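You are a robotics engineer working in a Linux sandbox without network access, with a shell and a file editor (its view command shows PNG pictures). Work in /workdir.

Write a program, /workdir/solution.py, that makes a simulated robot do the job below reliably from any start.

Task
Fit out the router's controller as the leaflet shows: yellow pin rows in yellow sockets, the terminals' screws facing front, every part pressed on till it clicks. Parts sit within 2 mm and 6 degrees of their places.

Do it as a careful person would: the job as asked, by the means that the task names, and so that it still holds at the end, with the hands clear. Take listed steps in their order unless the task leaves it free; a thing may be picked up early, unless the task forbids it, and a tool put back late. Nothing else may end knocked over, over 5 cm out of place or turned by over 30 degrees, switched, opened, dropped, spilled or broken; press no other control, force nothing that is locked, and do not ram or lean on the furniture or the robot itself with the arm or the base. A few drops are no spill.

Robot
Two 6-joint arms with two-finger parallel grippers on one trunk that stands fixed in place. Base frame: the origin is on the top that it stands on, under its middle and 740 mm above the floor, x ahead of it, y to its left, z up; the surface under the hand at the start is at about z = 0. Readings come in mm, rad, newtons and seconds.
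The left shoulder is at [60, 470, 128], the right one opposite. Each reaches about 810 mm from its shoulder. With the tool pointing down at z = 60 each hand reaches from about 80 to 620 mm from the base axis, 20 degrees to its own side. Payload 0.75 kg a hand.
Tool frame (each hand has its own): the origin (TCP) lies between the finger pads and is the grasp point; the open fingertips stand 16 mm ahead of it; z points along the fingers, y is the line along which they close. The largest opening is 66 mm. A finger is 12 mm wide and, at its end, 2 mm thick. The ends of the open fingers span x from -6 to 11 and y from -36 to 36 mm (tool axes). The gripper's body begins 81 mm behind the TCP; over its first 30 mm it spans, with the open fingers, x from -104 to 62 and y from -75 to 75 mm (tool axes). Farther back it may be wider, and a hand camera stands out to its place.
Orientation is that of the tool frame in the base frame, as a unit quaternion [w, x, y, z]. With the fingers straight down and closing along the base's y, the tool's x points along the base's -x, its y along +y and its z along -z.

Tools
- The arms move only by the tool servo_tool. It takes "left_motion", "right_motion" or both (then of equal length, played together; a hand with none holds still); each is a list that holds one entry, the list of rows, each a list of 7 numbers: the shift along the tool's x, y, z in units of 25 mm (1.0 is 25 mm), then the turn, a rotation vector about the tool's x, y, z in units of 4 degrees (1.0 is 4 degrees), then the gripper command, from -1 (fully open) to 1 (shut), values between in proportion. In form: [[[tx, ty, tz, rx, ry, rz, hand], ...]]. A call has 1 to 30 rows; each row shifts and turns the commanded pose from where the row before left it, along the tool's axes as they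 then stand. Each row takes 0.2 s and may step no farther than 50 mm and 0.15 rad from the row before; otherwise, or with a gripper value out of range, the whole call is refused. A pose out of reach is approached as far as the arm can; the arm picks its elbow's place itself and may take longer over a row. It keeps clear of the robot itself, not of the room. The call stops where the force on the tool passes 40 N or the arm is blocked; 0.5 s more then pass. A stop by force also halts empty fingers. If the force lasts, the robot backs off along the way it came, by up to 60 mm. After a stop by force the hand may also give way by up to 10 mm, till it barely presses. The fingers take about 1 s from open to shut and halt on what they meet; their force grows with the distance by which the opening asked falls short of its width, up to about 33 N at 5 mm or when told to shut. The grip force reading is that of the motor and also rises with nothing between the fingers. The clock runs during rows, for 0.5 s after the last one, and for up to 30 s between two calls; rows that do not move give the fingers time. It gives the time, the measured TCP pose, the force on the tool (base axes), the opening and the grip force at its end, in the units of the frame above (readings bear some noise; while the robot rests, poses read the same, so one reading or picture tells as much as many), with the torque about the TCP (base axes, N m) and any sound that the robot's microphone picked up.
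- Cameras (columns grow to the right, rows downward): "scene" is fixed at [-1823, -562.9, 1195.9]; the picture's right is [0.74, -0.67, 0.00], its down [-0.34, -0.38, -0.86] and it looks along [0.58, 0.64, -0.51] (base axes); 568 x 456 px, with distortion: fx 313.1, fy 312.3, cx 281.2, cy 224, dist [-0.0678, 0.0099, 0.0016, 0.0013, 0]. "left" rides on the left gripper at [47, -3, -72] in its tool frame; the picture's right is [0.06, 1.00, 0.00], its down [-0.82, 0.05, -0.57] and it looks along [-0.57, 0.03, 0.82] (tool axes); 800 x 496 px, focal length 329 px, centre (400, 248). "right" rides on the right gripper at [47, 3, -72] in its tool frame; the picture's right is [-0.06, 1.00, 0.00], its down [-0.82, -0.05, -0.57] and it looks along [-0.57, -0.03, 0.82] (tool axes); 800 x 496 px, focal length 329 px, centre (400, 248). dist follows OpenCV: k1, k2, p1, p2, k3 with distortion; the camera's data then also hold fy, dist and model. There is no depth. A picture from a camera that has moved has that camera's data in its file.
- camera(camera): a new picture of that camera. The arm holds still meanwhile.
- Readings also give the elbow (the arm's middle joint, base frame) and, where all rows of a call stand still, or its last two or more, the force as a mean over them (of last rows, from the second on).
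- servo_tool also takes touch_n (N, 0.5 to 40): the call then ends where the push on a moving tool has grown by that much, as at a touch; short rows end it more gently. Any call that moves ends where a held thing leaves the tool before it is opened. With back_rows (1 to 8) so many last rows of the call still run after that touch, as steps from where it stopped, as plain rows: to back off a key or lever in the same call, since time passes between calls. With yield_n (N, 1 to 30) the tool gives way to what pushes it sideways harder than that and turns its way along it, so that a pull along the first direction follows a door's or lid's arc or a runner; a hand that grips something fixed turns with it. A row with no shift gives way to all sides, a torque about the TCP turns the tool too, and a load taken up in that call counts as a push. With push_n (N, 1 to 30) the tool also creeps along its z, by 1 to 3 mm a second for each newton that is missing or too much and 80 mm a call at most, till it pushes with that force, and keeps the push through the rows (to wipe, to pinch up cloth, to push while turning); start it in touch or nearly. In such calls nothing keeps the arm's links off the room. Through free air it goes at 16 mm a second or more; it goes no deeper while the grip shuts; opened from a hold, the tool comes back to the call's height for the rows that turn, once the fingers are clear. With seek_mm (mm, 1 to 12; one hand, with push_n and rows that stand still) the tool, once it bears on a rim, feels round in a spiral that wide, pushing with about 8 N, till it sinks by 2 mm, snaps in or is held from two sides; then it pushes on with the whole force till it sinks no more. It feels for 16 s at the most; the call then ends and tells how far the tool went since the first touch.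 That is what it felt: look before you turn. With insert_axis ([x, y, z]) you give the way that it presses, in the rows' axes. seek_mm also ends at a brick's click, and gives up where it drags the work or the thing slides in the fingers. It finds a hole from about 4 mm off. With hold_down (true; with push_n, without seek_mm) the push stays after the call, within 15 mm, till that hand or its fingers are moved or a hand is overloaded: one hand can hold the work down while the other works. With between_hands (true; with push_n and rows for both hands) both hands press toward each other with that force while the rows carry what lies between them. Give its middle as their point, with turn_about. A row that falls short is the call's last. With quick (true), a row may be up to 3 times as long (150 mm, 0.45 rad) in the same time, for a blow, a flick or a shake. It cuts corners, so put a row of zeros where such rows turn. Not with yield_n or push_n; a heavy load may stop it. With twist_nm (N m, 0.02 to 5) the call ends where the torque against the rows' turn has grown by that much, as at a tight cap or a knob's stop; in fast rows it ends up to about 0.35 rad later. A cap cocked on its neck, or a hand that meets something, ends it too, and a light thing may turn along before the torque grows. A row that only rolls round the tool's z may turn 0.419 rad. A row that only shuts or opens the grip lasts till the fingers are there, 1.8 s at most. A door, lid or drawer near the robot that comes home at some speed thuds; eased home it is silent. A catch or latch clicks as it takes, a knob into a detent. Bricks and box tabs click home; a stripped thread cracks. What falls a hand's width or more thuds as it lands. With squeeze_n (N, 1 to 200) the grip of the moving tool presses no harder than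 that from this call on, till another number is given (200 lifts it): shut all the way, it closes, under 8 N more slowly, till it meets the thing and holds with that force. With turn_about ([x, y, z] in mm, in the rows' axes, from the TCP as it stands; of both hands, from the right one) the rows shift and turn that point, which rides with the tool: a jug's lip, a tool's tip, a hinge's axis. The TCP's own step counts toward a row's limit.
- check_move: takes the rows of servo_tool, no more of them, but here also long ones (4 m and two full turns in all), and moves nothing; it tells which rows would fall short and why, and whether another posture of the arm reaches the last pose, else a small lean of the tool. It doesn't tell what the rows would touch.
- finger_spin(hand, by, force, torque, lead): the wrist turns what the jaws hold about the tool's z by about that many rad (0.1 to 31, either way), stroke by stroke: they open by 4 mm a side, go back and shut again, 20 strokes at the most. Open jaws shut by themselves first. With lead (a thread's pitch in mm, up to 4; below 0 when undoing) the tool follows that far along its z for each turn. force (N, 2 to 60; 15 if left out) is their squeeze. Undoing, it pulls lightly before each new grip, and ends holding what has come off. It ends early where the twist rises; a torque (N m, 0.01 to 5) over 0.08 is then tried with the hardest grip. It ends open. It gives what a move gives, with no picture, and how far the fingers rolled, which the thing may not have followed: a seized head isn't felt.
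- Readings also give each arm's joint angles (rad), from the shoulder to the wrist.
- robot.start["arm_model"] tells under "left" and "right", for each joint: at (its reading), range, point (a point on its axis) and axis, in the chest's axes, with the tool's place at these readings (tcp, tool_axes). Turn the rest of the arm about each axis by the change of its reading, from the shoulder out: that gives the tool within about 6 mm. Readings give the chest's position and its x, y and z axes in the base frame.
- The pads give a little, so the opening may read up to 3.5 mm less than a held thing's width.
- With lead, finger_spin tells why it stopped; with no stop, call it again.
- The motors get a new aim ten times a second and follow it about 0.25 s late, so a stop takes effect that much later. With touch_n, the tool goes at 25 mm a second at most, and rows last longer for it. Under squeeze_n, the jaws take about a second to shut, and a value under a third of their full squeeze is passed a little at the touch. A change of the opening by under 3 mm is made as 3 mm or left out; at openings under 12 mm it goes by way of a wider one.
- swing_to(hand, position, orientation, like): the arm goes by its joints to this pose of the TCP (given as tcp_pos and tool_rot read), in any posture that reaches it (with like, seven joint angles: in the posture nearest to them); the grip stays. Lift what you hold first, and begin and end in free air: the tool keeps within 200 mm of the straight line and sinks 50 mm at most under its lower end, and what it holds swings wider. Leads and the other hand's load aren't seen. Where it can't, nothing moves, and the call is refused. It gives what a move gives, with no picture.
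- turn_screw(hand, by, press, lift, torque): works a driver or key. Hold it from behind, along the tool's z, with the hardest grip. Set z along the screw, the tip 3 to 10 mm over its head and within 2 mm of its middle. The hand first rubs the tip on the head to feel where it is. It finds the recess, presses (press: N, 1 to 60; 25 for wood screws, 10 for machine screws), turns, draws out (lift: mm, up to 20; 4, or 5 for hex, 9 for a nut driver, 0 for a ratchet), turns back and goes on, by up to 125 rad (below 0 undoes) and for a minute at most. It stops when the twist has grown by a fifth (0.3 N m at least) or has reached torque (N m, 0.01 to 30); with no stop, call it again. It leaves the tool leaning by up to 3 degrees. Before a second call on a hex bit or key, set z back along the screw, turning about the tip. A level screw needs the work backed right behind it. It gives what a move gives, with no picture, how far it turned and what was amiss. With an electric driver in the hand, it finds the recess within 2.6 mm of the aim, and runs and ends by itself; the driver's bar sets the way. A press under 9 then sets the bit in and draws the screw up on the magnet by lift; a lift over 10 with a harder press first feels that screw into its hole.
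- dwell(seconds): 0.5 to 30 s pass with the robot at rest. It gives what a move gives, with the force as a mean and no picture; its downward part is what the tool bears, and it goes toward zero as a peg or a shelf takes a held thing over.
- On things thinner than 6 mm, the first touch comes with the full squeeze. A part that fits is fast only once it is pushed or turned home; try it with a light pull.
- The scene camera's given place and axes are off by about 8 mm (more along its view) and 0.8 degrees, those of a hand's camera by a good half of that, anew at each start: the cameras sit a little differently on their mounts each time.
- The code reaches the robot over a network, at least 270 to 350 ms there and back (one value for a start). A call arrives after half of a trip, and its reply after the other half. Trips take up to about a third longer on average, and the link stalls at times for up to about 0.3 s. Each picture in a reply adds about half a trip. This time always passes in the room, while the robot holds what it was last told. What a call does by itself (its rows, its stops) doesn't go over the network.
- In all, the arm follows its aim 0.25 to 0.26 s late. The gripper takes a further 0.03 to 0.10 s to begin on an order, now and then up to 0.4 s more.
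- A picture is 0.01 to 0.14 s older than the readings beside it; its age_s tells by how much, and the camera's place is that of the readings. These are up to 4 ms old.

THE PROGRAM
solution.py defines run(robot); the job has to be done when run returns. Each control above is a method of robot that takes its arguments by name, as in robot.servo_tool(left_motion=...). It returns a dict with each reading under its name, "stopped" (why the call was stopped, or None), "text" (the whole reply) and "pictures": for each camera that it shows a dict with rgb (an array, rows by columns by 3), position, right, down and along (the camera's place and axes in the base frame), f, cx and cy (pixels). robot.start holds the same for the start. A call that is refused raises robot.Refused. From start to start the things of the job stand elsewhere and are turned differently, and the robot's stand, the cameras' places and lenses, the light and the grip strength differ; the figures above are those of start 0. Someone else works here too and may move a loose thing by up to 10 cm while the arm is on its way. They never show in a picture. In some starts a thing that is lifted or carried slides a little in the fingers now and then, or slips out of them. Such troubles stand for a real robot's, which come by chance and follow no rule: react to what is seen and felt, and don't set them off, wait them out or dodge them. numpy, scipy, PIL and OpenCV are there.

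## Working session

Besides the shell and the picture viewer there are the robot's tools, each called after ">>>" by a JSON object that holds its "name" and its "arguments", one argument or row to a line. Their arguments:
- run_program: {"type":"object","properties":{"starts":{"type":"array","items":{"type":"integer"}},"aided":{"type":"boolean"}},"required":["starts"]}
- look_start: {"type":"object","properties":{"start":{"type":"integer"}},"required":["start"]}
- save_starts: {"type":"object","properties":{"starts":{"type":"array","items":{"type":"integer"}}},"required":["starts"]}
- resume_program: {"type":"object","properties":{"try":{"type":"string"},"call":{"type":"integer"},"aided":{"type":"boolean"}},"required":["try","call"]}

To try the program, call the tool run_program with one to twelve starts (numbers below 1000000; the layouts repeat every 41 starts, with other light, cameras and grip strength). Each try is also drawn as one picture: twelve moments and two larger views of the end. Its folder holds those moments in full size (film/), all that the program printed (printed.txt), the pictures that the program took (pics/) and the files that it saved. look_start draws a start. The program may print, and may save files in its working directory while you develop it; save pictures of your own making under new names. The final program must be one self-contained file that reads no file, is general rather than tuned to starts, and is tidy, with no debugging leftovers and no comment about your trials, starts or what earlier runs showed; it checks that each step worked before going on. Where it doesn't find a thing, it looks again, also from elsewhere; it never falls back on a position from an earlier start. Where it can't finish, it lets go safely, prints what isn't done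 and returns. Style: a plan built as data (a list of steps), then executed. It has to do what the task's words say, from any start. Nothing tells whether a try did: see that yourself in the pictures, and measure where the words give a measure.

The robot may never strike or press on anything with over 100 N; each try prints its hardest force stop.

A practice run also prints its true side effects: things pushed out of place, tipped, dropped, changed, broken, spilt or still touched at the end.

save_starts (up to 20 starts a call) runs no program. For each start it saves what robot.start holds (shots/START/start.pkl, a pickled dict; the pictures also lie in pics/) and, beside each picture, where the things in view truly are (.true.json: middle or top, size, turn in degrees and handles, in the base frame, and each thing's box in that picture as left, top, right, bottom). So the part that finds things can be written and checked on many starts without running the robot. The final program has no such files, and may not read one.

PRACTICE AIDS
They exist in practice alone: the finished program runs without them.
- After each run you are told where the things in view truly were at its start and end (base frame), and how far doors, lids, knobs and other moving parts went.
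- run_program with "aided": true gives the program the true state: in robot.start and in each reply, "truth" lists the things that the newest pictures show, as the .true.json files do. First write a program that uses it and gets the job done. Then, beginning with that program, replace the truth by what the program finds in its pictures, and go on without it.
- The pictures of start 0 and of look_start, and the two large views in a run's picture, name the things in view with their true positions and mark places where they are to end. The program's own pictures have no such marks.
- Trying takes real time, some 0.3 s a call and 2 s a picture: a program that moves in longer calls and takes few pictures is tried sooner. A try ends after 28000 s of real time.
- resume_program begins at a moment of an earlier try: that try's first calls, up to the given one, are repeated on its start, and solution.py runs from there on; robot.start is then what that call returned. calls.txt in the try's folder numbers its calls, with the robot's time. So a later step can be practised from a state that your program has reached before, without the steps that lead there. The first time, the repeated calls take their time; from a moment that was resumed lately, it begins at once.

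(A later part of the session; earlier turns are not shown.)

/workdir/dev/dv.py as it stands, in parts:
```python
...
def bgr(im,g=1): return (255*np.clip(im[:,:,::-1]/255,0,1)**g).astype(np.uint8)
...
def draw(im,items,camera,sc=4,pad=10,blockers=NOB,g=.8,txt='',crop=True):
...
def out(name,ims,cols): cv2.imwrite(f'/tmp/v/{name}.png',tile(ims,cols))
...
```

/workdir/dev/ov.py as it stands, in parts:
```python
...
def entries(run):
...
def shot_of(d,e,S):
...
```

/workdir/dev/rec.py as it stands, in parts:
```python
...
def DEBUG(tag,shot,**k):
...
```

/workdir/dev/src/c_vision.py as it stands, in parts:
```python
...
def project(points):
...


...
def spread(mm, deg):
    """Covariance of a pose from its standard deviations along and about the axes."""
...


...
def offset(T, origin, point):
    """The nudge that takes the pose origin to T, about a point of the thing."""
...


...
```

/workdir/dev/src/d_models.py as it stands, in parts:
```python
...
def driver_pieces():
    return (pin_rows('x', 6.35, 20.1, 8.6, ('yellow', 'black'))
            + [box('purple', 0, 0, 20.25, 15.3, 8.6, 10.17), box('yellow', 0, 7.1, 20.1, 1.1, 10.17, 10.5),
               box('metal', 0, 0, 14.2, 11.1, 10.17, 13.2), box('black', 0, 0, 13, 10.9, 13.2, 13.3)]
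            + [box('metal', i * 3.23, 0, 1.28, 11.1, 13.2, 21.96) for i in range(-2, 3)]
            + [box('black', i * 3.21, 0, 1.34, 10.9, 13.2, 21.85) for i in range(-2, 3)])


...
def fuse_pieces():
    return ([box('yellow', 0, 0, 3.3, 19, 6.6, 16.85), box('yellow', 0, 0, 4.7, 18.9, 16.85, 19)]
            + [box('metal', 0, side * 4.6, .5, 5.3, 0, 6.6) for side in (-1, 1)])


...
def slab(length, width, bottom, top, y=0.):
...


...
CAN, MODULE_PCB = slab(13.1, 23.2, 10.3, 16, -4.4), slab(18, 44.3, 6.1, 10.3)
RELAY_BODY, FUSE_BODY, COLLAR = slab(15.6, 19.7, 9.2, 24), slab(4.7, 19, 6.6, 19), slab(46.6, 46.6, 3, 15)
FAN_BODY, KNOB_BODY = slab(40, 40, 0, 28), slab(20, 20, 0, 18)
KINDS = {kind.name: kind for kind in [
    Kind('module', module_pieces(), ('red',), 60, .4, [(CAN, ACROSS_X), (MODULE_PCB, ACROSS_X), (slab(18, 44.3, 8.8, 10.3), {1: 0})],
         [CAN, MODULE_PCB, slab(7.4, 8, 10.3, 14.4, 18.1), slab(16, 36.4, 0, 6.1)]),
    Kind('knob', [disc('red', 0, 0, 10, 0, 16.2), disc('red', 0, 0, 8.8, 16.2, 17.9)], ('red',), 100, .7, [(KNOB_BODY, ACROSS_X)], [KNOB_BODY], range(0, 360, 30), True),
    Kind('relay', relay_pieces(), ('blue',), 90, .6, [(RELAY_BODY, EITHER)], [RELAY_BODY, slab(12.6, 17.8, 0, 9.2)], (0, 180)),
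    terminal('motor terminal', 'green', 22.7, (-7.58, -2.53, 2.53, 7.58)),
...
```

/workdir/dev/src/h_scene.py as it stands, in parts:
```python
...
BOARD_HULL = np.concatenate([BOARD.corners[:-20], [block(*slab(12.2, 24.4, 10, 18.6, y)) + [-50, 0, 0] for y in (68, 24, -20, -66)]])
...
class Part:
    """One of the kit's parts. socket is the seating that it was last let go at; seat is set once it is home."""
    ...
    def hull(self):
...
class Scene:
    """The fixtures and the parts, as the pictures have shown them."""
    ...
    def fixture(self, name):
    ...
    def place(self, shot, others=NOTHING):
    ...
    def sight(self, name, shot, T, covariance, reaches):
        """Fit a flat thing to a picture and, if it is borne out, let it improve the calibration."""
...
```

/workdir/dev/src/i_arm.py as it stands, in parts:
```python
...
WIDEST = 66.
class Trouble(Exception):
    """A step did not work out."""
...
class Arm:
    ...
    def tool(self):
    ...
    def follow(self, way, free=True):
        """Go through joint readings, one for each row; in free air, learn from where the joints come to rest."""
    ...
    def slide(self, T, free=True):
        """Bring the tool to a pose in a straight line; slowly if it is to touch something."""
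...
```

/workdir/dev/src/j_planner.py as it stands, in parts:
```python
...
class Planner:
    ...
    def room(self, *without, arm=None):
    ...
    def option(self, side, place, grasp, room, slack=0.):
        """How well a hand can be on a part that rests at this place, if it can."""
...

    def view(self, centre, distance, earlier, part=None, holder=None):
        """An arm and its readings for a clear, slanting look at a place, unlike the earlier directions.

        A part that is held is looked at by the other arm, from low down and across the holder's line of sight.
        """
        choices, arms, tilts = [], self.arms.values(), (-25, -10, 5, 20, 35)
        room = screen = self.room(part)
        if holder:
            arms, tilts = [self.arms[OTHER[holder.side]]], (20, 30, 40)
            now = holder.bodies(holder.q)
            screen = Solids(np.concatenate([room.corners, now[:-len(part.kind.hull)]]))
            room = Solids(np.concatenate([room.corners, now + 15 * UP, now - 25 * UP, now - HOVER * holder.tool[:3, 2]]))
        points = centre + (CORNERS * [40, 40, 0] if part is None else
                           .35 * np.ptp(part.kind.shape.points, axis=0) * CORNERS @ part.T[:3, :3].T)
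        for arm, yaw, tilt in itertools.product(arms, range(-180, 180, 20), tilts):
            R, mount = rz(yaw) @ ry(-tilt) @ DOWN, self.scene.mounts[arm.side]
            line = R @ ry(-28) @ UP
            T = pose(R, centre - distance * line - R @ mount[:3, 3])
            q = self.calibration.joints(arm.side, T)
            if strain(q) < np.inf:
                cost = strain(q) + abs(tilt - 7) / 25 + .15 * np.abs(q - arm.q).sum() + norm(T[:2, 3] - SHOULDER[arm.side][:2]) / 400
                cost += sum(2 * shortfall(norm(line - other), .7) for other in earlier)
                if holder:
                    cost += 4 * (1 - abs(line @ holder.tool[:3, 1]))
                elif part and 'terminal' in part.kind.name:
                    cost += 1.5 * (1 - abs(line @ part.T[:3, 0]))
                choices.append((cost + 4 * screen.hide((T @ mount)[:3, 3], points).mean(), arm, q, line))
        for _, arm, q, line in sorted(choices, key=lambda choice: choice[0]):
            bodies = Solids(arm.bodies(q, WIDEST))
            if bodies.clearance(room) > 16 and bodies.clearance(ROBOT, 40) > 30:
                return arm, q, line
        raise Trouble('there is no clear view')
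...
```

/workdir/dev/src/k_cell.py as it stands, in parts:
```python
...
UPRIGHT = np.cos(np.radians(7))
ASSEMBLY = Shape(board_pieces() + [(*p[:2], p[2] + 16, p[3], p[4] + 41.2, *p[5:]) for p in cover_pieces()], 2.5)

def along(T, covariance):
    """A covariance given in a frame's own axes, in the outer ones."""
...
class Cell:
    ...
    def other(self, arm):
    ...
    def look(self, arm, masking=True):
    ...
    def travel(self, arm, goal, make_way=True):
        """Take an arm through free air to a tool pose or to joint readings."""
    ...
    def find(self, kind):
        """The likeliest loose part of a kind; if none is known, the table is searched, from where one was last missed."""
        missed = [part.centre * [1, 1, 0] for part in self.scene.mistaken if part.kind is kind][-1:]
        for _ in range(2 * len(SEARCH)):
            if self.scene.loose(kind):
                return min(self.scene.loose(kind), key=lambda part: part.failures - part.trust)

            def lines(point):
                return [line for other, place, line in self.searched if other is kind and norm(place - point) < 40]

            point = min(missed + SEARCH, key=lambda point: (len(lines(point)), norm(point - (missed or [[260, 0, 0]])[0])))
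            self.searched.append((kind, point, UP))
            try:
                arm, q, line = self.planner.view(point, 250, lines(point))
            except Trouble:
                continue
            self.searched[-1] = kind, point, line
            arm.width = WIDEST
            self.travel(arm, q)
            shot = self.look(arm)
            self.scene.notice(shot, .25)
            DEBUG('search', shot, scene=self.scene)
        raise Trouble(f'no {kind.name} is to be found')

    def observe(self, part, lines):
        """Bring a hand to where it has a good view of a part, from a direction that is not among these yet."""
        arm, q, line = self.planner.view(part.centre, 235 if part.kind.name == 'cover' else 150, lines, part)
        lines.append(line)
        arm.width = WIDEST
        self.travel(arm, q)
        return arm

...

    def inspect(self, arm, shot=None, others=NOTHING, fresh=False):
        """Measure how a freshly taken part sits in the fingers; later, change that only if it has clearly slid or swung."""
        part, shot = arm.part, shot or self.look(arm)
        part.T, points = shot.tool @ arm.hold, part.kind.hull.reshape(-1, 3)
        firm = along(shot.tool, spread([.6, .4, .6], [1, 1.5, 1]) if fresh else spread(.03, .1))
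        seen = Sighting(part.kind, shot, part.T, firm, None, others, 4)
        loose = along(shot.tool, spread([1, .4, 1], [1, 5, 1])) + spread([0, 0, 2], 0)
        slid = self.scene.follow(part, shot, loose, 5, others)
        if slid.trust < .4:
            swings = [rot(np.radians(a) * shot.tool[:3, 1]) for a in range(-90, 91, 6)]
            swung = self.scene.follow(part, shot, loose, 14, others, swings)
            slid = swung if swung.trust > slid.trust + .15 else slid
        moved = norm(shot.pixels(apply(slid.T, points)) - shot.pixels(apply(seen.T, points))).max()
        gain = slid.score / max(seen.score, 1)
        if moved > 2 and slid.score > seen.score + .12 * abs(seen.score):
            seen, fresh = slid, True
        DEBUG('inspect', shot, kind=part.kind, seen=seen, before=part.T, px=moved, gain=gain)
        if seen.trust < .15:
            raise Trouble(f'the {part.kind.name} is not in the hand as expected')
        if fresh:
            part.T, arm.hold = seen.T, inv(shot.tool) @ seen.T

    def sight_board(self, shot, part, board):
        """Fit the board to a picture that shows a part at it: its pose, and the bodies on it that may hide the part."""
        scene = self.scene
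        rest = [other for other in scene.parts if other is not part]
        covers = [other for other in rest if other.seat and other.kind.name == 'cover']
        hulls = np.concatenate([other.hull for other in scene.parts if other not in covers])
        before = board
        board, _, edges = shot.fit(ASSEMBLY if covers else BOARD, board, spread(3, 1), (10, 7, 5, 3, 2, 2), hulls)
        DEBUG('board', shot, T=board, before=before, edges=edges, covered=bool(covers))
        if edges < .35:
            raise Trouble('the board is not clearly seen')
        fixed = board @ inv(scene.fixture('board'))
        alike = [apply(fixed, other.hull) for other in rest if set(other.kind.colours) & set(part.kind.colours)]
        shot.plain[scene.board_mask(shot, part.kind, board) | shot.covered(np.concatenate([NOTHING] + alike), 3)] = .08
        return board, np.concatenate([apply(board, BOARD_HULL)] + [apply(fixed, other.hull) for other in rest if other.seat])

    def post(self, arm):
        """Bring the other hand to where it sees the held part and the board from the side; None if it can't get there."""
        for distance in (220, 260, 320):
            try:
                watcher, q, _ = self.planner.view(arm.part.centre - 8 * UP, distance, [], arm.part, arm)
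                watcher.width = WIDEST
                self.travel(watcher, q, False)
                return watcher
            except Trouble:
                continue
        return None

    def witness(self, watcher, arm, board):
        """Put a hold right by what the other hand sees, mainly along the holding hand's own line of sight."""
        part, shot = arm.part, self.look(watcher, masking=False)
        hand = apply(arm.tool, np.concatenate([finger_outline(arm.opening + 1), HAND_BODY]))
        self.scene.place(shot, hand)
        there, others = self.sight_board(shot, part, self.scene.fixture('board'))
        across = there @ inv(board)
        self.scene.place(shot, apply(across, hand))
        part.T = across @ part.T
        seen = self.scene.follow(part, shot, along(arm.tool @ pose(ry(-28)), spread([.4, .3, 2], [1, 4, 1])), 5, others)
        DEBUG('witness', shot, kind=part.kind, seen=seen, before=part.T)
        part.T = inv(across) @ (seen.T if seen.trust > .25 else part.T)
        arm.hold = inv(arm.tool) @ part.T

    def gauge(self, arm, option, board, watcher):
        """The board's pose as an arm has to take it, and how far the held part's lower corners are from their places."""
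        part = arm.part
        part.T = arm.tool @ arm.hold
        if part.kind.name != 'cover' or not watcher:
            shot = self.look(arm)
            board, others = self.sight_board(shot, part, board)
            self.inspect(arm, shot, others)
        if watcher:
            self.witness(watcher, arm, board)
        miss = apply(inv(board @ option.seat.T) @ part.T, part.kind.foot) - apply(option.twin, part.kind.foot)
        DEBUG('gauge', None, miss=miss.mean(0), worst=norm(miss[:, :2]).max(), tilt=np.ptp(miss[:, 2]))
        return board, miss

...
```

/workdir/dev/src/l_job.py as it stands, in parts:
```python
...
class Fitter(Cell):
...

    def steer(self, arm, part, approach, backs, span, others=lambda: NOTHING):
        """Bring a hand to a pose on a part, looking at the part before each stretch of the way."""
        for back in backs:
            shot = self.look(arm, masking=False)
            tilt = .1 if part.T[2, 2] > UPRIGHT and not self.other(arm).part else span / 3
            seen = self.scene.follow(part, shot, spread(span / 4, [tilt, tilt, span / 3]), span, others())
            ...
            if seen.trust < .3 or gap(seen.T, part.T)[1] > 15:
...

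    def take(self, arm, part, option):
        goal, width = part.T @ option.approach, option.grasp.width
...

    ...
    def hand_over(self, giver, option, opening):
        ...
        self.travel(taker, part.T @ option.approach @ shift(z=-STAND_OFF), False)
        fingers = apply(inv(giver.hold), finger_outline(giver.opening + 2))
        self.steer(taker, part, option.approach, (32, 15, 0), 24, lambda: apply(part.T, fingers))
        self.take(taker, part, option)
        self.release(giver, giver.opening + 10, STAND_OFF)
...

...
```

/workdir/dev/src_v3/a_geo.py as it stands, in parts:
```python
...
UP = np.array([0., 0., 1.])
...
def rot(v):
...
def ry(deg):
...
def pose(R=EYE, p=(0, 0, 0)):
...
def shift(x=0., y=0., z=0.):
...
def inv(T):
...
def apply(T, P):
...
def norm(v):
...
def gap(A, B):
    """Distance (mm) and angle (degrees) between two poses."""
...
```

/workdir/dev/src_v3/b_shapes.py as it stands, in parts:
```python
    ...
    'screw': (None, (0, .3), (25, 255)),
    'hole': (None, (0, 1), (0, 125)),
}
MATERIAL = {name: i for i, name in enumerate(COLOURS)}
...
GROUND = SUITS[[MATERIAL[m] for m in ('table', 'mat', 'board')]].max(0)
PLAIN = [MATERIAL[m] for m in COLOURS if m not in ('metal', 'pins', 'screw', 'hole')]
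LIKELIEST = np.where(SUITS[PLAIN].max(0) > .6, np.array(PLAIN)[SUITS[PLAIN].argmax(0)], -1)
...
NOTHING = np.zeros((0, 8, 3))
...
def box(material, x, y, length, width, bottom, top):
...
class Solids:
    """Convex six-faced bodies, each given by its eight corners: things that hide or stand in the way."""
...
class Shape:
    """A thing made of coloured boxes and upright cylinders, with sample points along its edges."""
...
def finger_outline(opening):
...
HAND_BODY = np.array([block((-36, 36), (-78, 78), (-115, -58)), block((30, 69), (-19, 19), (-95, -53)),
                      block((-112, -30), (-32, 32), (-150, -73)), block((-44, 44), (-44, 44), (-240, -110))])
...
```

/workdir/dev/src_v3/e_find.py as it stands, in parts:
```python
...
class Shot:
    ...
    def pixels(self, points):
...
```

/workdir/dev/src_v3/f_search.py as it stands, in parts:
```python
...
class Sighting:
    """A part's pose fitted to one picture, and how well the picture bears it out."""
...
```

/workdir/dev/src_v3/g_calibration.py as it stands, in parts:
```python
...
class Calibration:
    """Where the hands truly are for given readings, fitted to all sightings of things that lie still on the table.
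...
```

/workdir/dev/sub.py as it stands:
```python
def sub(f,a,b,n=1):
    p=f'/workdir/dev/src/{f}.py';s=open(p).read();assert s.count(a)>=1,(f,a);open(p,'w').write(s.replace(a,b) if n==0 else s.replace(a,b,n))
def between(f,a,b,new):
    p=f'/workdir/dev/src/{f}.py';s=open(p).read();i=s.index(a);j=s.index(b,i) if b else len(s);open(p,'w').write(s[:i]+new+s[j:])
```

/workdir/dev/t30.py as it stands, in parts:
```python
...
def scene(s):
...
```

```bash
cd /workdir/dev; python3 - <<'EOF'
import subprocess,cv2,numpy as np
ims=[]
for run,calls in (('022_start2','307 310 311 313 314 336'),('022_start6','310 314 315 326 329 343')):
    subprocess.run(f'python3 ov.py {run} c260 {calls}',shell=True);ims.append(cv2.imread('/tmp/v/o.png'))
cv2.imwrite('/tmp/v/o2.png',np.concatenate([i[:,:min(j.shape[1] for j in ims)] for i in ims],0))
EOF
python3 tr.py 022_start6 fuse 304 346 | cut -c1-120 | grep "truth \[(" | tr '\n' ' '
```

```text
304 truth [([279,5,158],-58,24)] 310 truth [([278,4,157],-58,23)] 314 truth [([309,5,44],89,9)] 315 truth [([309,5,44],89,9)] 317 truth [([311,9,30],90,12)] 318 truth [([311,9,30],90,12)] 321 truth [([312,9,26],90,13)] 322 truth [([312,9,26],90,13)] 325 truth [([312,9,26],89,14)] 326 truth [([312,9,26],89,14)] 329 truth [([310,8,29],89,7)] 332 truth [([311,8,53],89,7)] 336 truth [([309,9,49],89,5)] 337 truth [([309,9,49],90,5)] 339 truth [([310,9,34],89,2)] 340 truth [([310,9,34],89,2)] 343 truth [([312,10,28],89,1)] 344 truth [([312,10,28],89,1)] 
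```

View /tmp/v/o2.png

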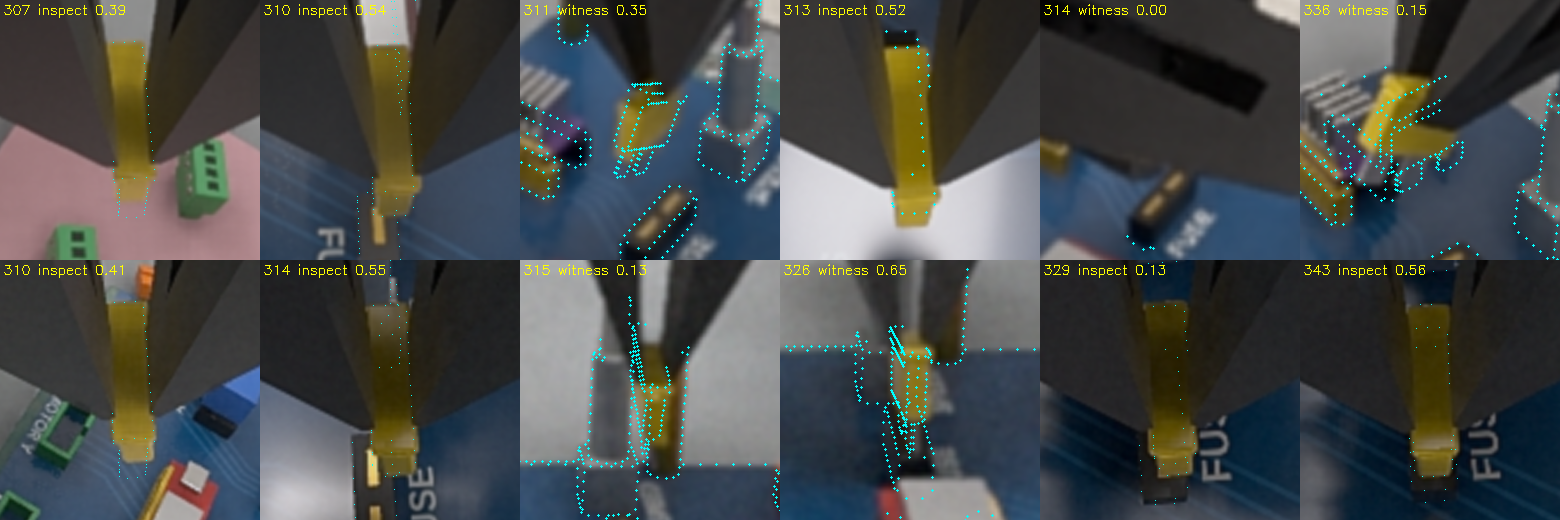

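```bash
cd /workdir/dev; cat t65.py | head -20; cat dv.py | head -30
```

```text
# tilt: estimate vs truth at the first three gauges of each seating
from dv import *
import os
for d in sorted(glob.glob(f'/workdir/runs/{sys.argv[1]}*')):
    L=pickle.load(open(d+'/log.pkl','rb'));truth=[];n=9;row='';lastins=None
    for e in L:
        if e['kind']=='camera': truth=e['o'].get('truth',[])
        if e['kind']!='debug': continue
        if e['tag']=='inspect':
            c=apply(e['T'],KINDS[e['name']].shape.middle);tt=[t for t in truth if e['name'] in t['name'] and norm(np.array(t['centre'])-c)<20]
            lastins=(e,tt[0]['tilt'] if tt else -1)
        if e['tag']=='SEAT':
            i,t=lastins;n=0;row=f"{d[-1]} {e['call']} {e['name'][:5]} {e['side'][0]} lift est {np.degrees(np.arccos(i['T'][2,2])):.1f} true {t}"
        if e['tag']=='board': B=e['T'];tool=e['tool']
        if e['tag']=='gauge' and n<2:
            i,t=lastins;n+=1;a=np.degrees(lean(B))@tool[:3,:3];row+=f" | board(tool xy) {a[0]:.1f} {a[1]:.1f} rel {np.degrees(np.arccos((inv(B)@i['T'])[2,2])):.1f} true {t}"
            if n==2: print(row)
import sys,pickle,glob,time
for f in sorted(glob.glob('/workdir/dev/src/[a-w]_*.py')): exec(compile(open(f).read(),f,'exec'))
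from lv import load,rgb,tile
np.set_printoptions(precision=2,suppress=True,linewidth=200)
def qR(q): return Rotation.from_quat([q[1],q[2],q[3],q[0]]).as_matrix()
def tcp(o,side): return pose(qR(o[side+'_tool_rot']),o[side+'_tcp_pos'])
def d6(T): return np.r_[T[:3,3],np.degrees(rotvec(T))]
def pic(e): return e['pic'] if 'pic' in e else list(e['o']['pictures'].values())[0]
def bgr(im,g=1): return (255*np.clip(im[:,:,::-1]/255,0,1)**g).astype(np.uint8)
NOB=Solids([])
def draw(im,items,camera,sc=4,pad=10,blockers=NOB,g=.8,txt='',crop=True):
    E=[visible_edges(sh,T,camera,blockers,clear=.4)[1] for sh,T in items];uv=np.concatenate(E)
    if crop:
        sh,T=items[0];p=project(apply(inv(camera)@T,sh.points));c=(p.min(0)+p.max(0))/2;r=np.ptp(p,axis=0).max()/2+pad if crop is True else crop
        if sc is None: sc=130/r
        x0,y0=c-r;n=int(2*r*sc);o=cv2.warpAffine(bgr(im,g),np.array([[sc,0,-x0*sc],[0,sc,-y0*sc]]),(n,n),flags=cv2.INTER_CUBIC)
    else: x0=y0=0;o=cv2.warpAffine(bgr(im,g),np.array([[sc,0,0.],[0,sc,0]]),(int(800*sc),int(496*sc)),flags=cv2.INTER_LINEAR)
    for u,v in (uv-[x0,y0])*sc: cv2.circle(o,(int(round(u)),int(round(v))),0 if sc<2.5 else 1,(255,255,0),-1)
    cv2.putText(o,txt,(3,14),0,.45,(0,255,255),1);return o
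def out(name,ims,cols): cv2.imwrite(f'/tmp/v/{name}.png',tile(ims,cols))
def session(run):
    "shots of a log, with mounts from the fingers"
    L=load(run);S=[];mounts={}
    for side in ('left','right'):
        P=[(i,e) for i,e in enumerate(L) if e['kind']=='camera' and e['side']==side]
        I=[rgb(e)[::-1,::-1] for i,e in P[:5]];g=table_grey(I);M=inv(tcp(P[0][1]['last'],side))@camera_pose(pic(P[0][1]))
        M=NOMINAL[side]
        im=cv2.GaussianBlur((np.max(I,0)*128./g).astype(np.float32),(0,0),.6);m,C,q=fit_fingers(im,M,P[0][1]['last'][side+'_opening']);mounts[side]=(m,C)
        for i,e in P:
            s=Shot(side,inverse(side,camera_pose(pic(e))@inv(M)),e['last'][side+'_opening'],rgb(e)[::-1,::-1]);s.develop(g);s.place(forward(side,s.q),m);s.i=i;s.e=e;s.grey=g;S.append(s)
```

```bash
cd /workdir/dev; export OMP_NUM_THREADS=1 OPENBLAS_NUM_THREADS=1; cat > t71.py <<'EOF'
# hand-over replay: tilt error vs truth, predicted hold vs the taker's inspected hold
from ov import *
mode=sys.argv[1];R=[]
if 's' in mode:
    P=[(('screw',)+p[1:]) if False else p for p in driver_pieces()]
    sh=KINDS['driver'].shape;m=sh.material.copy();idx=np.flatnonzero(m[:-1]==MATERIAL['black'])[1:];m[idx]=MATERIAL['screw'];sh.material=m
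sc=Scene()
for dd in sorted(glob.glob('/workdir/runs/022*')):
    run=dd.split('/')[-1];L,d,S=entries(run);c=Calibration();c.terms=S['terms'];truth=[];giver=None;seq=None
    for e in L:
        if e['kind']=='camera': truth=e['o'].get('truth',[])
        if e['kind']!='debug': continue
        if e['tag']=='PASS': seq=[];giver=None
        elif seq is not None and e['tag']=='inspect' and giver is None: giver=e
        elif seq is not None and e['tag']=='close_in':
            k=KINDS[e['name']];s=shot_of(d,e,S)
            if not seq: part=Part(k);part.T=e['before'];rel=inv(part.T)@giver['tool'];span=24 if 'o' in mode else 14
            cov=spread(span/4,span/3) if 'o' in mode else along(part.T@rel,spread(span/3,[1,max(span/4,1.5),1]))
            seen=sc.follow(part,s,cov,span,apply(part.T@rel,finger_outline(giver['opening']+2)));o=offset(seen.T,part.T,k.shape.middle);part.T=seen.T;span=5
            tt=[t for t in truth if e['name'] in t['name'] and norm(np.array(t['centre'])-part.centre)<25]
            seq.append((seen.trust,o[:3]@e['tool'][:3,:3],np.degrees(np.arccos(seen.T[2,2]))-tt[0]['tilt'] if tt else np.nan))
            if len(seq)==1: R.append([run[-1],e['call'],e['name'],seq])
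        elif seq is not None and e['tag'] in('gripped','inspect'): seq=None
for n in KINDS:
    r=[x[3] for x in R if x[2]==n]
    if r: print(mode,n[:6],len(r),'min trust',np.sort([min(a[0] for a in s) for s in r])[:4],'tilt err',np.sort(np.abs([s[-1][2] for s in r if not np.isnan(s[-1][2])]))[::-1][:6].round(1),'rms move',np.sqrt(np.mean([sum(a[1] for a in s)**2 for s in r],0)).round(1))
EOF
(python3 t71.py o > /tmp/a.txt &  python3 t71.py ns > /tmp/b.txt; wait); cat /tmp/a.txt /tmp/b.txt
```

```text
o relay 6 min trust [0.55 0.68 0.73 0.76] tilt err [1.7 1.7 0.7 0.7 0.5 0.2] rms move [2.  1.5 3.9]
o motor  2 min trust [0.75 0.82] tilt err [0.5 0.4] rms move [2.2 0.3 6.8]
o power  5 min trust [0.68 0.77 0.79 0.79] tilt err [1.6 1.1 1.1 0.9 0.6] rms move [2.9 2.3 2.9]
o fuse 14 min trust [0.5  0.51 0.51 0.57] tilt err [8.4 5.3 3.7 3.2 2.9 2.7] rms move [4.3 2.1 7.1]
o driver 25 min trust [0.02 0.02 0.07 0.28] tilt err [9.  3.9 3.1 2.3 2.2 2. ] rms move [7.6 7.3 3.5]
ns relay 6 min trust [0.52 0.69 0.77 0.78] tilt err [1.3 1.3 0.8 0.4 0.2 0. ] rms move [1.9 1.4 3.7]
ns motor  2 min trust [0.82 0.84] tilt err [0.4 0.3] rms move [1.4 0.5 5.9]
ns power  5 min trust [0.75 0.76 0.81 0.83] tilt err [1.5 0.9 0.7 0.6 0. ] rms move [2.6 2.4 2.7]
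ns fuse 14 min trust [0.45 0.52 0.63 0.63] tilt err [7.1 2.9 2.  1.9 1.6 0.9] rms move [3.7 2.2 5.7]
ns driver 25 min trust [0.03 0.22 0.23 0.64] tilt err [2.1 1.8 1.5 1.3 1.2 1.1] rms move [3.3 3.2 3. ]
```

```bash
cd /workdir/dev; export OMP_NUM_THREADS=1 OPENBLAS_NUM_THREADS=1; grep -n "def finger_corners" -A32 src/b_shapes.py | head -60; cat > t72.py <<'EOF'
# fuse hand-over replay: z of the fuse (taker's tool) relative to the old estimate
from ov import *
import ov,dv
sc=Scene();C=[]
for dd in sorted(glob.glob('/workdir/runs/022*')):
    run=dd.split('/')[-1];L,d,S=entries(run);seq=None
    for e in L:
        if e['kind']!='debug': continue
        if e['tag']=='PASS' and e['name']=='fuse': seq=[];giver=None
        elif seq is not None and e['tag']=='inspect' and giver is None: giver=e
        elif seq is not None and e['tag']=='close_in': seq.append((e,shot_of(d,e,S)))
        elif seq is not None and e['tag']=='gripped': C.append((run[-1],e['call'],e['opening'],giver,seq));seq=None
k=KINDS['fuse']
def go(label,mm0,mm1,spare,carry=False):
    row=''
    for r,call,op,giver,seq in C:
        part=Part(k);part.T=seq[0][0]['before'];rel=inv(part.T)@giver['tool'];span=14;cov=along(part.T@rel,spread(mm0,[1,3,1]))
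        for e,s in seq:
            seen=sc.follow(part,s,cov,span,apply(part.T@rel,finger_outline(giver['opening']+spare)));part.T=seen.T;span=5
            cov=along(part.T@rel,spread(mm1,[.3,1,.3] if carry else [1,1.5,1]))+carry*4*seen.covariance
        row+=f" {offset(part.T,e['T'],k.shape.middle)[:3]@e['tool'][:3,2]:5.1f}"
    print(f'{label:14s}',row)
print(' '*14,''.join(f" {c[0]}/{c[1]}" for c in C));print(' '*14,''.join(f" {c[2]:5.1f}" for c in C))
print('prior         ',''.join(f" {offset(c[4][0][0]['before'],c[4][-1][0]['T'],k.shape.middle)[:3]@c[4][-1][0]['tool'][:3,2]:5.1f}" for c in C))
if __name__=='__main__':
    go('new',4.7,1.7,2);go('tight',3,1,2);go('carry',3,.5,2,True);go('noblock',4,1,30);go('noblock carry',4,.5,30,True)
EOF
python3 t72.py
```

```text
190:def finger_corners(opening, back=-47., front=16.):
191-    """The two wedge-shaped fingers between two places along the tool's z."""
192-    tip, root = np.array([-2.26, 7.49, -.03, 1.48]), np.array([-25.84, 20.03, 6.56, 29.4])
193-    ends = [(z, tip + (root - tip) * (16 - z) / 63) for z in (back, front)]
194-    return np.array([[[x, sign * (opening / 2 + y), z] for z, (x0, x1, y0, y1) in ends
195-                      for x in (x0, x1) for y in (y0, y1)] for sign in (-1, 1)])
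196-
197-
198-def finger_outline(opening):
199-    knuckles = [[-2.5, side * (opening / 2 + 17), -54] + CORNERS * [24.5, 12, 14.5] for side in (-1, 1)]
200-    return np.concatenate([finger_corners(opening), knuckles])
201-
202-
203-HAND_BODY = np.array([block((-36, 36), (-78, 78), (-115, -58)), block((30, 69), (-19, 19), (-95, -53)),
204-                      block((-112, -30), (-32, 32), (-150, -73)), block((-44, 44), (-44, 44), (-240, -110))])
205-
206-
207-@functools.lru_cache(None)
208-def hand_corners(opening):
209-    """The hand for keeping clear of things: the two fingers as they are, then the rest with a margin."""
210-    return np.concatenate([finger_corners(opening), finger_outline(opening + 4)[2:], HAND_BODY])
211-
212-
213-def stand_corners():
214-    """The mast and the two arms' feet."""
215-    parts = [block((-53, 53), (-53, 53), (0, 75)), block((-30, 30), (-30, 30), (0, 900))]
216-    for x, y, _ in SHOULDER.values():
217-        parts += [block((x - 102, x + 102), (y - 48, y + 48), (0, 24)), block((x - 48, x + 48), (y - 102, y + 102), (0, 24)),
218-                  block((x - 55, x + 55), (y - 55, y + 55), (0, 170))]
219-        parts += [apply(pose(rz(a), (x, y, 0)), block((-104, 104), (-42, 42), (0, 24))) for a in (45, -45)]
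220-    return np.array(parts)
221-
222-
                1/288 1/305 1/321 1/356 1/373 1/389 2/303 2/370 2/386 4/359 6/306 6/379 7/293 8/338
                  0.0   0.0   0.0   0.0   0.0   4.2   4.1   0.0   4.2   4.3   4.1   4.3   4.2   4.0
prior             4.4   6.6   6.0   7.7   8.2   5.5   7.7   7.7   0.6   8.9   6.0   4.3  12.2   4.5
new              -1.0   2.3  -0.5   3.5   1.8   0.9   4.2   3.5   0.1   3.0  -5.1  -1.3   5.7  -1.8
tight             1.6   4.6   3.2   7.3   5.1   3.0   5.3   5.8   0.5   4.9   4.0   0.5   8.3   3.4
carry            -2.9   3.8   8.5   1.2  -0.4   3.1  -1.7   8.2  -4.7  -5.8  -5.9  -7.7  -0.3   3.6
noblock           0.6   1.2   1.5   6.8   3.8   0.5   5.0   4.2  -0.4   3.9   0.8  -0.1   8.1   0.5
noblock carry    -3.0  -1.1  -1.4   0.1  -0.5   1.0   6.6   8.0  -6.2  -6.2  -5.8  -7.9  -0.4   3.4
```

```bash
cd /workdir/dev; export OMP_NUM_THREADS=1 OPENBLAS_NUM_THREADS=1; cat > t73.py <<'EOF'
from t72 import *
for w,l in ((4.7,18.9),(4.95,18.9),(5.1,19.1),(5.25,19.1)):
    P=fuse_pieces();P[1]=box('yellow',0,0,w,l,16.85,19);k.shape=Shape(P,1.2)
    go(f'{w} 4.7',4.7,1.7,2);go(f'{w} 3',3,.8,2)
EOF
python3 t73.py
```

```text
                1/288 1/305 1/321 1/356 1/373 1/389 2/303 2/370 2/386 4/359 6/306 6/379 7/293 8/338
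                  0.0   0.0   0.0   0.0   0.0   4.2   4.1   0.0   4.2   4.3   4.1   4.3   4.2   4.0
prior             4.4   6.6   6.0   7.7   8.2   5.5   7.7   7.7   0.6   8.9   6.0   4.3  12.2   4.5
4.7 4.7          -1.0   2.3  -0.5   3.5   1.8   0.9   4.2   3.5   0.1   3.0  -5.1  -1.3   5.7  -1.8
4.7 3             2.0   4.7   3.6   7.3   5.4   3.1   5.4   5.8   0.6   5.1   4.1   0.8   8.5   3.3
4.95 4.7          5.2   5.2   5.0   8.4   6.5   4.0   4.6   5.2  -1.1   2.7  -1.3  -1.5   5.5   4.0
4.95 3            5.9   5.4   6.0   8.6   8.9   4.2   5.5   6.1  -0.2   4.8   2.4   0.4   8.4   3.6
5.1 4.7           7.6   7.2   7.7   9.6  10.5   6.1   6.5   7.2   0.7   3.6   1.2   0.0   6.9   5.3
5.1 3             6.9   6.9   7.3  10.1   9.2   5.8   6.9   7.2   1.1   5.6   3.2   1.7   8.9   4.9
5.25 4.7          8.8   8.5   9.9  11.5  11.7   6.7   7.6   8.9   2.0   4.3   4.4   0.6   9.0   5.9
5.25 3            8.4   8.1   8.7  10.7  11.3   6.7   7.8   8.5   2.2   6.1   4.7   2.8   9.3   5.7
```

```bash
cd /workdir/dev; export OMP_NUM_THREADS=1 OPENBLAS_NUM_THREADS=1; cat > t74.py <<'EOF'
from ov import *
k=KINDS['fuse'];C={}
for dd in sorted(glob.glob('/workdir/runs/022*')):
    run=dd.split('/')[-1];L,d,S=entries(run);last=None
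    for e in L:
        if e['kind']!='debug': continue
        if e['tag'] in('PICK','PASS'): last=e['tag']
        if e['tag']=='board': B=e['T']
        if e.get('name')=='fuse' and (e['tag'] in('check','examine') or e['tag']=='close_in' and last=='PICK') and e['trust']>.3:
            C.setdefault(e['tag'],[]).append((e,shot_of(d,e,S),apply(B,BOARD_HULL) if e['tag']=='check' else NOTHING))
for b,w,z in ((3.3,4.7,16.85),(3.3,5.1,16.85),(3.7,5.1,16.85),(4.0,5.1,16.85),(3.7,5.1,16.5),(4,5.1,16.5),(3.7,5.1,17.1)):
    P=fuse_pieces();P[0]=box('yellow',0,0,b,19,6.6,z);P[1]=box('yellow',0,0,w,19.1,z,19);k.shape=Shape(P,1.2);row=''
    for t,cs in C.items():
        if t=='check':
            X=[Sighting(k,s,e['before'],spread([.25,.25,3],[4,4,1]),e['T'],o) for e,s,o in cs];sl=np.array([np.degrees((inv(e['before'])@x.T)[2,:2]) for x,(e,s,o) in zip(X,cs)])
            row+=f' | check {np.mean([x.trust for x in X]):.3f} slope rms {np.sqrt((sl**2).mean(0))} dz {np.mean([x.T[2,3]-e["before"][2,3] for x,(e,s,o) in zip(X,cs)]):.2f}'
        else:
            X=[Sighting(k,s,e['T'],spread(3,4)) for e,s,o in cs];row+=f' | {t} {np.mean([x.trust for x in X]):.3f} z {np.median([apply(x.T,k.shape.middle)[2] for x in X]):.1f}'
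    print(b,w,z,row)
EOF
python3 t74.py
```

```text
3.3 4.7 16.85  | examine 0.897 z 2.8 | close_in 0.921 z 3.1 | check 0.651 slope rms [2.27 1.26] dz -0.05
3.3 5.1 16.85  | examine 0.891 z 2.6 | close_in 0.920 z 3.0 | check 0.740 slope rms [1.27 1.25] dz -0.09
3.7 5.1 16.85  | examine 0.892 z 2.1 | close_in 0.920 z 2.9 | check 0.744 slope rms [1.03 1.27] dz -0.02
4.0 5.1 16.85  | examine 0.889 z 1.9 | close_in 0.921 z 2.8 | check 0.859 slope rms [1.3  1.32] dz 0.06
3.7 5.1 16.5  | examine 0.894 z 2.1 | close_in 0.919 z 2.9 | check 0.771 slope rms [0.98 1.27] dz -0.03
4 5.1 16.5  | examine 0.889 z 1.9 | close_in 0.920 z 2.8 | check 0.841 slope rms [1.25 1.3 ] dz 0.04
3.7 5.1 17.1  | examine 0.892 z 2.1 | close_in 0.922 z 2.9 | check 0.733 slope rms [1.06 1.26] dz -0.02
```

```bash
cd /workdir/dev; export OMP_NUM_THREADS=1 OPENBLAS_NUM_THREADS=1; cat > ed_tmp.py <<'EOF'
from sub import *
sub('d_models',"box('yellow', 0, 0, 3.3, 19, 6.6, 16.85), box('yellow', 0, 0, 4.7, 18.9, 16.85, 19)","box('yellow', 0, 0, 4, 19, 6.6, 16.85), box('yellow', 0, 0, 5.1, 19.1, 16.85, 19)")
sub('d_models',"slab(4.7, 19, 6.6, 19)","slab(5.1, 19.1, 6.6, 19)")
sub('d_models',"box('black', 0, 0, 13, 10.9, 13.2, 13.3)","box('shade', 0, 0, 13, 10.9, 13.2, 13.3)")
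sub('d_models',"box('black', i * 3.21, 0, 1.34","box('shade', i * 3.21, 0, 1.34")
sub('b_shapes',"""    'hole': (None""","""    'shade': (None, (0, .3), (0, 255)),
    'hole': (None""")
sub('b_shapes',"('metal', 'pins', 'screw', 'hole')","('metal', 'pins', 'screw', 'shade', 'hole')")
between('l_job',"    def steer(","    def take(",'''    def steer(self, arm, part, approach, backs, span):
        """Bring a hand to a pose on a part, looking at the part before each stretch of the way."""
        giver = self.other(arm)
        for back in backs:
            shot, tilt = self.look(arm, masking=False), .1 if part.T[2, 2] > UPRIGHT else span / 3
            covariance, fingers = spread(span / 4, [tilt, tilt, span / 3]), NOTHING
            if giver.part:
                hand = part.T @ inv(giver.hold)
                covariance, fingers = along(hand, spread(span / 4, [1, span / 4, 1])), apply(hand, finger_outline(giver.opening + 2))
            seen = self.scene.follow(part, shot, covariance, span, fingers)
            DEBUG('close_in', shot, kind=part.kind, seen=seen, before=part.T)
            if seen.trust < .3 or gap(seen.T, part.T)[1] > 15:
                raise Trouble(f'the {part.kind.name} is not as expected')
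            part.T, span = seen.T, 5
            arm.slide(part.T @ approach @ shift(z=-back))

''')
sub('l_job',"""        fingers = apply(inv(giver.hold), finger_outline(giver.opening + 2))
        self.steer(taker, part, option.approach, (32, 15, 0), 24, lambda: apply(part.T, fingers))
""","""        self.steer(taker, part, option.approach, (32, 15, 0), 15)
""")
between('k_cell',"    def inspect(","    def sight_board(",'''    def refind(self, arm, shot, covariance, others, swings=True):
        """A sighting of a held part that may have slid, or swung about the line between the fingertips."""
        seen = self.scene.follow(arm.part, shot, covariance, 5, others)
        if seen.trust < .4 and swings:
            turns = [rot(np.radians(a) * arm.tool[:3, 1]) for a in range(-90, 91, 6)]
            swung = self.scene.follow(arm.part, shot, covariance, 14, others, turns)
            seen = swung if swung.trust > seen.trust + .15 else seen
        return seen

    def inspect(self, arm, shot=None, others=NOTHING, fresh=False):
        """Measure how a freshly taken part sits in the fingers; later, change that only if it has clearly slid or swung."""
        part, shot = arm.part, shot or self.look(arm, masking=False)
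        part.T, points = shot.tool @ arm.hold, part.kind.hull.reshape(-1, 3)
        firm = along(shot.tool, spread([.6, .4, .6], [1, 1.5, 1]) if fresh else spread(.03, .1))
        seen = Sighting(part.kind, shot, part.T, firm, None, others, 4)
        loose = along(shot.tool, spread([1, .4, 1], [1, 5, 1])) + spread([0, 0, 2], 0)
        slid = self.refind(arm, shot, loose, others, arm.opening > EDGE_ON)
        moved = norm(shot.pixels(apply(slid.T, points)) - shot.pixels(apply(seen.T, points))).max()
        gain = slid.score / max(seen.score, 1)
        if moved > 2 and slid.score > seen.score + .12 * abs(seen.score):
            seen, fresh = slid, True
        DEBUG('inspect', shot, kind=part.kind, seen=seen, before=part.T, px=moved, gain=gain)
        if seen.trust < .15 and arm.opening > EDGE_ON:
            raise Trouble(f'the {part.kind.name} is not in the hand as expected')
        if fresh:
            part.T, arm.hold = seen.T, inv(shot.tool) @ seen.T

''')
between('k_cell',"    def post(","    def gauge(",'''    def post(self, arm):
        """Bring the other hand to where it sees the held part and the board from the side; None if it can't get there."""
        try:
            watcher, q, _ = self.planner.view(arm.part.centre - 8 * UP, (190, 230, 270, 320), [], arm.part, arm)
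            watcher.width = WIDEST
            self.travel(watcher, q, False)
        except Trouble:
            return None
        return watcher

    def witness(self, watcher, arm, board):
        """Put a hold right by what the other hand sees, mainly along the holding hand's own line of sight."""
        part, shot = arm.part, self.look(watcher, masking=False)
        hand = apply(arm.tool, np.concatenate([finger_outline(arm.opening + 1), HAND_BODY]))
        self.scene.place(shot, hand)
        there, others = self.sight_board(shot, part, self.scene.fixture('board'))
        across = there @ inv(board)
        self.scene.place(shot, apply(across, hand))
        part.T = across @ part.T
        covariance = spread([.4 if arm.opening > EDGE_ON else 1.5, .3, 2], [1, 4, 1])
        seen = self.refind(arm, shot, along(arm.tool @ pose(ry(-28)), covariance), others, arm.opening < EDGE_ON)
        DEBUG('witness', shot, kind=part.kind, seen=seen, before=part.T)
        part.T = inv(across) @ (seen.T if seen.trust > .25 else part.T)
        arm.hold = inv(arm.tool) @ part.T

''')
sub('k_cell',"""            self.inspect(arm, shot, others)
""","""            if arm.opening > EDGE_ON or not watcher:
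                self.inspect(arm, shot, others)
""")
sub('k_cell',"ASSEMBLY = ","EDGE_ON = 6.  # a hand's own camera tells little about a part that is thinner than this\nASSEMBLY = ")
sub('k_cell',"self.planner.view(point, 250, lines(point))","self.planner.view(point, [250], lines(point))")
sub('k_cell',"235 if part.kind.name == 'cover' else 150, lines","[235 if part.kind.name == 'cover' else 150], lines")
sub('j_planner',"def view(self, centre, distance, earlier","def view(self, centre, distances, earlier")
sub('j_planner',"screen = Solids(np.concatenate([room.corners, now[:-len(part.kind.hull)]]))","screen = Solids(np.concatenate([room.corners, now[:1], now[3:-len(part.kind.hull)]]))")
sub('j_planner',"for arm, yaw, tilt in itertools.product(arms, range(-180, 180, 20), tilts):","for arm, yaw, tilt, distance in itertools.product(arms, range(-180, 180, 20), tilts, distances):")
sub('j_planner',"cost += 4 * (1 - abs(line @ holder.tool[:3, 1]))","cost += 6 * (1 - abs(line @ holder.tool[:3, 1])) + distance / 100")
EOF
python3 ed_tmp.py; rm ed_tmp.py; sed -i "s/^if 's' in mode:/if False:/; s/spread(span\/3,\[1,max(span\/4,1.5),1\])/spread(span\/4,[1,span\/4,1])/; s/span=24 if 'o' in mode else 14/span=15/" t71.py; cat >> t71.py <<'EOF'
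print([(x[0],x[1],[round(a[0],2) for a in x[3]],x[3][0][1].round()) for x in R if min(a[0] for a in x[3])<.45 or abs(x[3][-1][2])>3])
EOF
python3 t71.py n & python3 t68.py > /tmp/b.txt; wait; cat /tmp/b.txt
```

```text
n relay 6 min trust [0.52 0.69 0.73 0.77] tilt err [1.3 1.2 0.9 0.5 0.2 0.1] rms move [1.9 1.4 3.6]
n motor  2 min trust [0.85 0.86] tilt err [0.3 0.1] rms move [1.3 0.5 5.6]
n power  5 min trust [0.78 0.79 0.8  0.83] tilt err [1.1 0.9 0.9 0.7 0.3] rms move [2.6 2.4 2.4]
n fuse 14 min trust [0.59 0.63 0.64 0.73] tilt err [3.8 2.  1.1 1.1 1.1 1. ] rms move [2.1 2.2 2.5]
n driver 25 min trust [0.02 0.22 0.23 0.63] tilt err [2.1 1.8 1.3 1.2 1.1 0.9] rms move [3.2 2.9 2.9]
[('2', 364, [np.float32(0.83), np.float32(0.89), np.float32(0.86)], array([ 1., -4., -1.])), ('4', 83, [np.float32(0.02)], array([-11.,  -9.,  -4.])), ('6', 149, [np.float32(0.23)], array([-2.,  0.,  2.])), ('6', 158, [np.float32(0.22)], array([-2.,  1.,  3.]))]
module | exa min 0.69 mean 0.76 mv 0.21 0.1 | clo min 0.71 mean 0.81 mv 0.13 0.2 | ins min 0.66 mean 0.71 mv 0.40 1.1
knob | exa min 0.56 mean 0.70 mv 1.77 1.4 | clo min 0.52 mean 0.63 mv 1.75 1.2 | ins min 0.43 mean 0.55 mv 1.70 0.9
relay | exa min 0.55 mean 0.78 mv 0.10 0.3 | clo min 0.44 mean 0.75 mv 0.10 0.4 | ins min 0.19 mean 0.44 mv 0.56 1.6
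motor  | exa min 0.78 mean 0.89 mv 0.05 0.1 | clo min 0.62 mean 0.83 mv 0.18 0.6 | ins min 0.59 mean 0.79 mv 0.74 1.5
power  | exa min 0.71 mean 0.86 mv 0.29 0.8 | clo min 0.52 mean 0.73 mv 0.16 0.4 | ins min 0.55 mean 0.74 mv 0.69 1.0
fuse | exa min 0.74 mean 0.85 mv 0.53 1.3 | clo min 0.39 mean 0.71 mv 0.42 1.3 | ins min 0.16 mean 0.61 mv 0.50 1.5
driver | exa min 0.69 mean 0.81 mv 0.18 0.5 | clo min 0.15 mean 0.74 mv 0.16 0.6 | ins min 0.44 mean 0.75 mv 0.40 0.5
fan | exa min 0.00 mean 0.67 mv 0.08 0.1 | clo min 0.80 mean 0.86 mv 0.01 0.0 | ins min 0.73 mean 0.80 mv 0.23 0.3
cover | exa min 0.91 mean 0.94 mv 0.16 0.1 | clo min 0.52 mean 0.65 mv 0.00 0.0 | ins min 0.44 mean 0.49 mv 0.05 0.0
```

```bash
cd /workdir/dev; python3 sm.py 022_start4 76 88; python3 ov.py 022_start4 0.62 80 83
```

```text
76 gripped opening 14.2 width 15.3 miss [-0.32,-0.09,-0.11]
78 inspect driver t0.78 s0.85 px 0.59 gain 1.0 [-0,0,-0.6,-0.2,-0.7,-0.1]
78 PASS driver left cost 1.48 width 20.3 opening 34.3
81 inspect driver t0.57 s0.85 px 0.9 gain 0.9900000095367432 [-0,-0,-0,-0,0,0]
83 close_in driver t0.32 s1.00 [8.6,-4.3,-3.5,-0.3,13.1,2]
Backing off: the left arm does not reach.
85 inspect driver t0.26 s0.22 px 1.13 gain 1.0 [-0,-0,-0,-0,0,0]
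85 PASS driver left cost 1.49 width 20.3 opening 34.3
```

View /tmp/v/o.png

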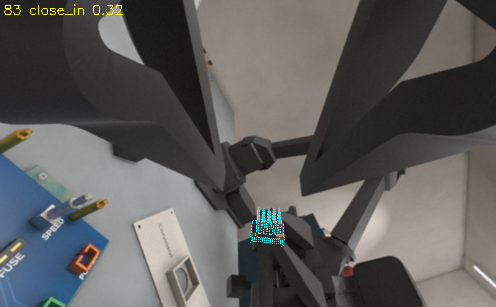

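```bash
cd /workdir/dev; python3 - <<'EOF'
from ov import *
L,d,S=entries('022_start4');e=[e for e in L if e['kind']=='debug' and e['call']==83 and 'camera' in e][-1];s=shot_of(d,e,S);k=KINDS['driver']
g=[e for e in L if e['kind']=='debug' and e['call']==81 and 'camera' in e][-1]
ims=[draw(s.image,[(k.shape,T)],s.camera,3.4,crop=50) for T in (e['before'],e['T'])]
p=project(apply(inv(s.camera)@e['T'],k.shape.middle));ims.append(cv2.warpAffine(bgr(s.image,.7),np.array([[3.4,0,-(p[0]-50)*3.4],[0,3.4,-(p[1]-50)*3.4]]),(340,340),flags=cv2.INTER_CUBIC))
out('o',ims,3)
for e in L:
    if e['kind']=='debug' and e['tag']=='follow' and 78<e['call']<84: print(e['call'],e['arm'],e['q'],e['miss']*1e3)
print(S['terms'])
EOF
```

```text
79 right [ 0.35 -0.4   1.83  0.    1.71  0.45] [ 0.57 -2.09  3.62 -1.33  2.07  0.61]
80 right [ 1.72  0.4   2.14 -1.62  1.73  2.37] [ 4.59  3.33 -5.96 -1.58  7.38  0.08]
82 left [-0.89  0.89  0.68 -1.18  1.7   0.42] [ 0.2  -4.81  8.63 -6.51 -2.58  5.36]
{'left': array([ 0.01,  0.  , -0.  , -0.01,  0.03, -0.01,  0.  , -0.  , -0.  ,  0.02,  0.01, -0.  ,  0.1 , -0.29,  0.07,  0.  , -0.  , -0.  ]), 'right': array([ 0.03,  0.01, -0.01, -0.07, -0.01, -0.06,  0.  , -0.  , -0.  ,  0.02,  0.03,  0.  ,  0.51,  0.01,  0.12, -0.  , -0.  , -0.  ])}
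```

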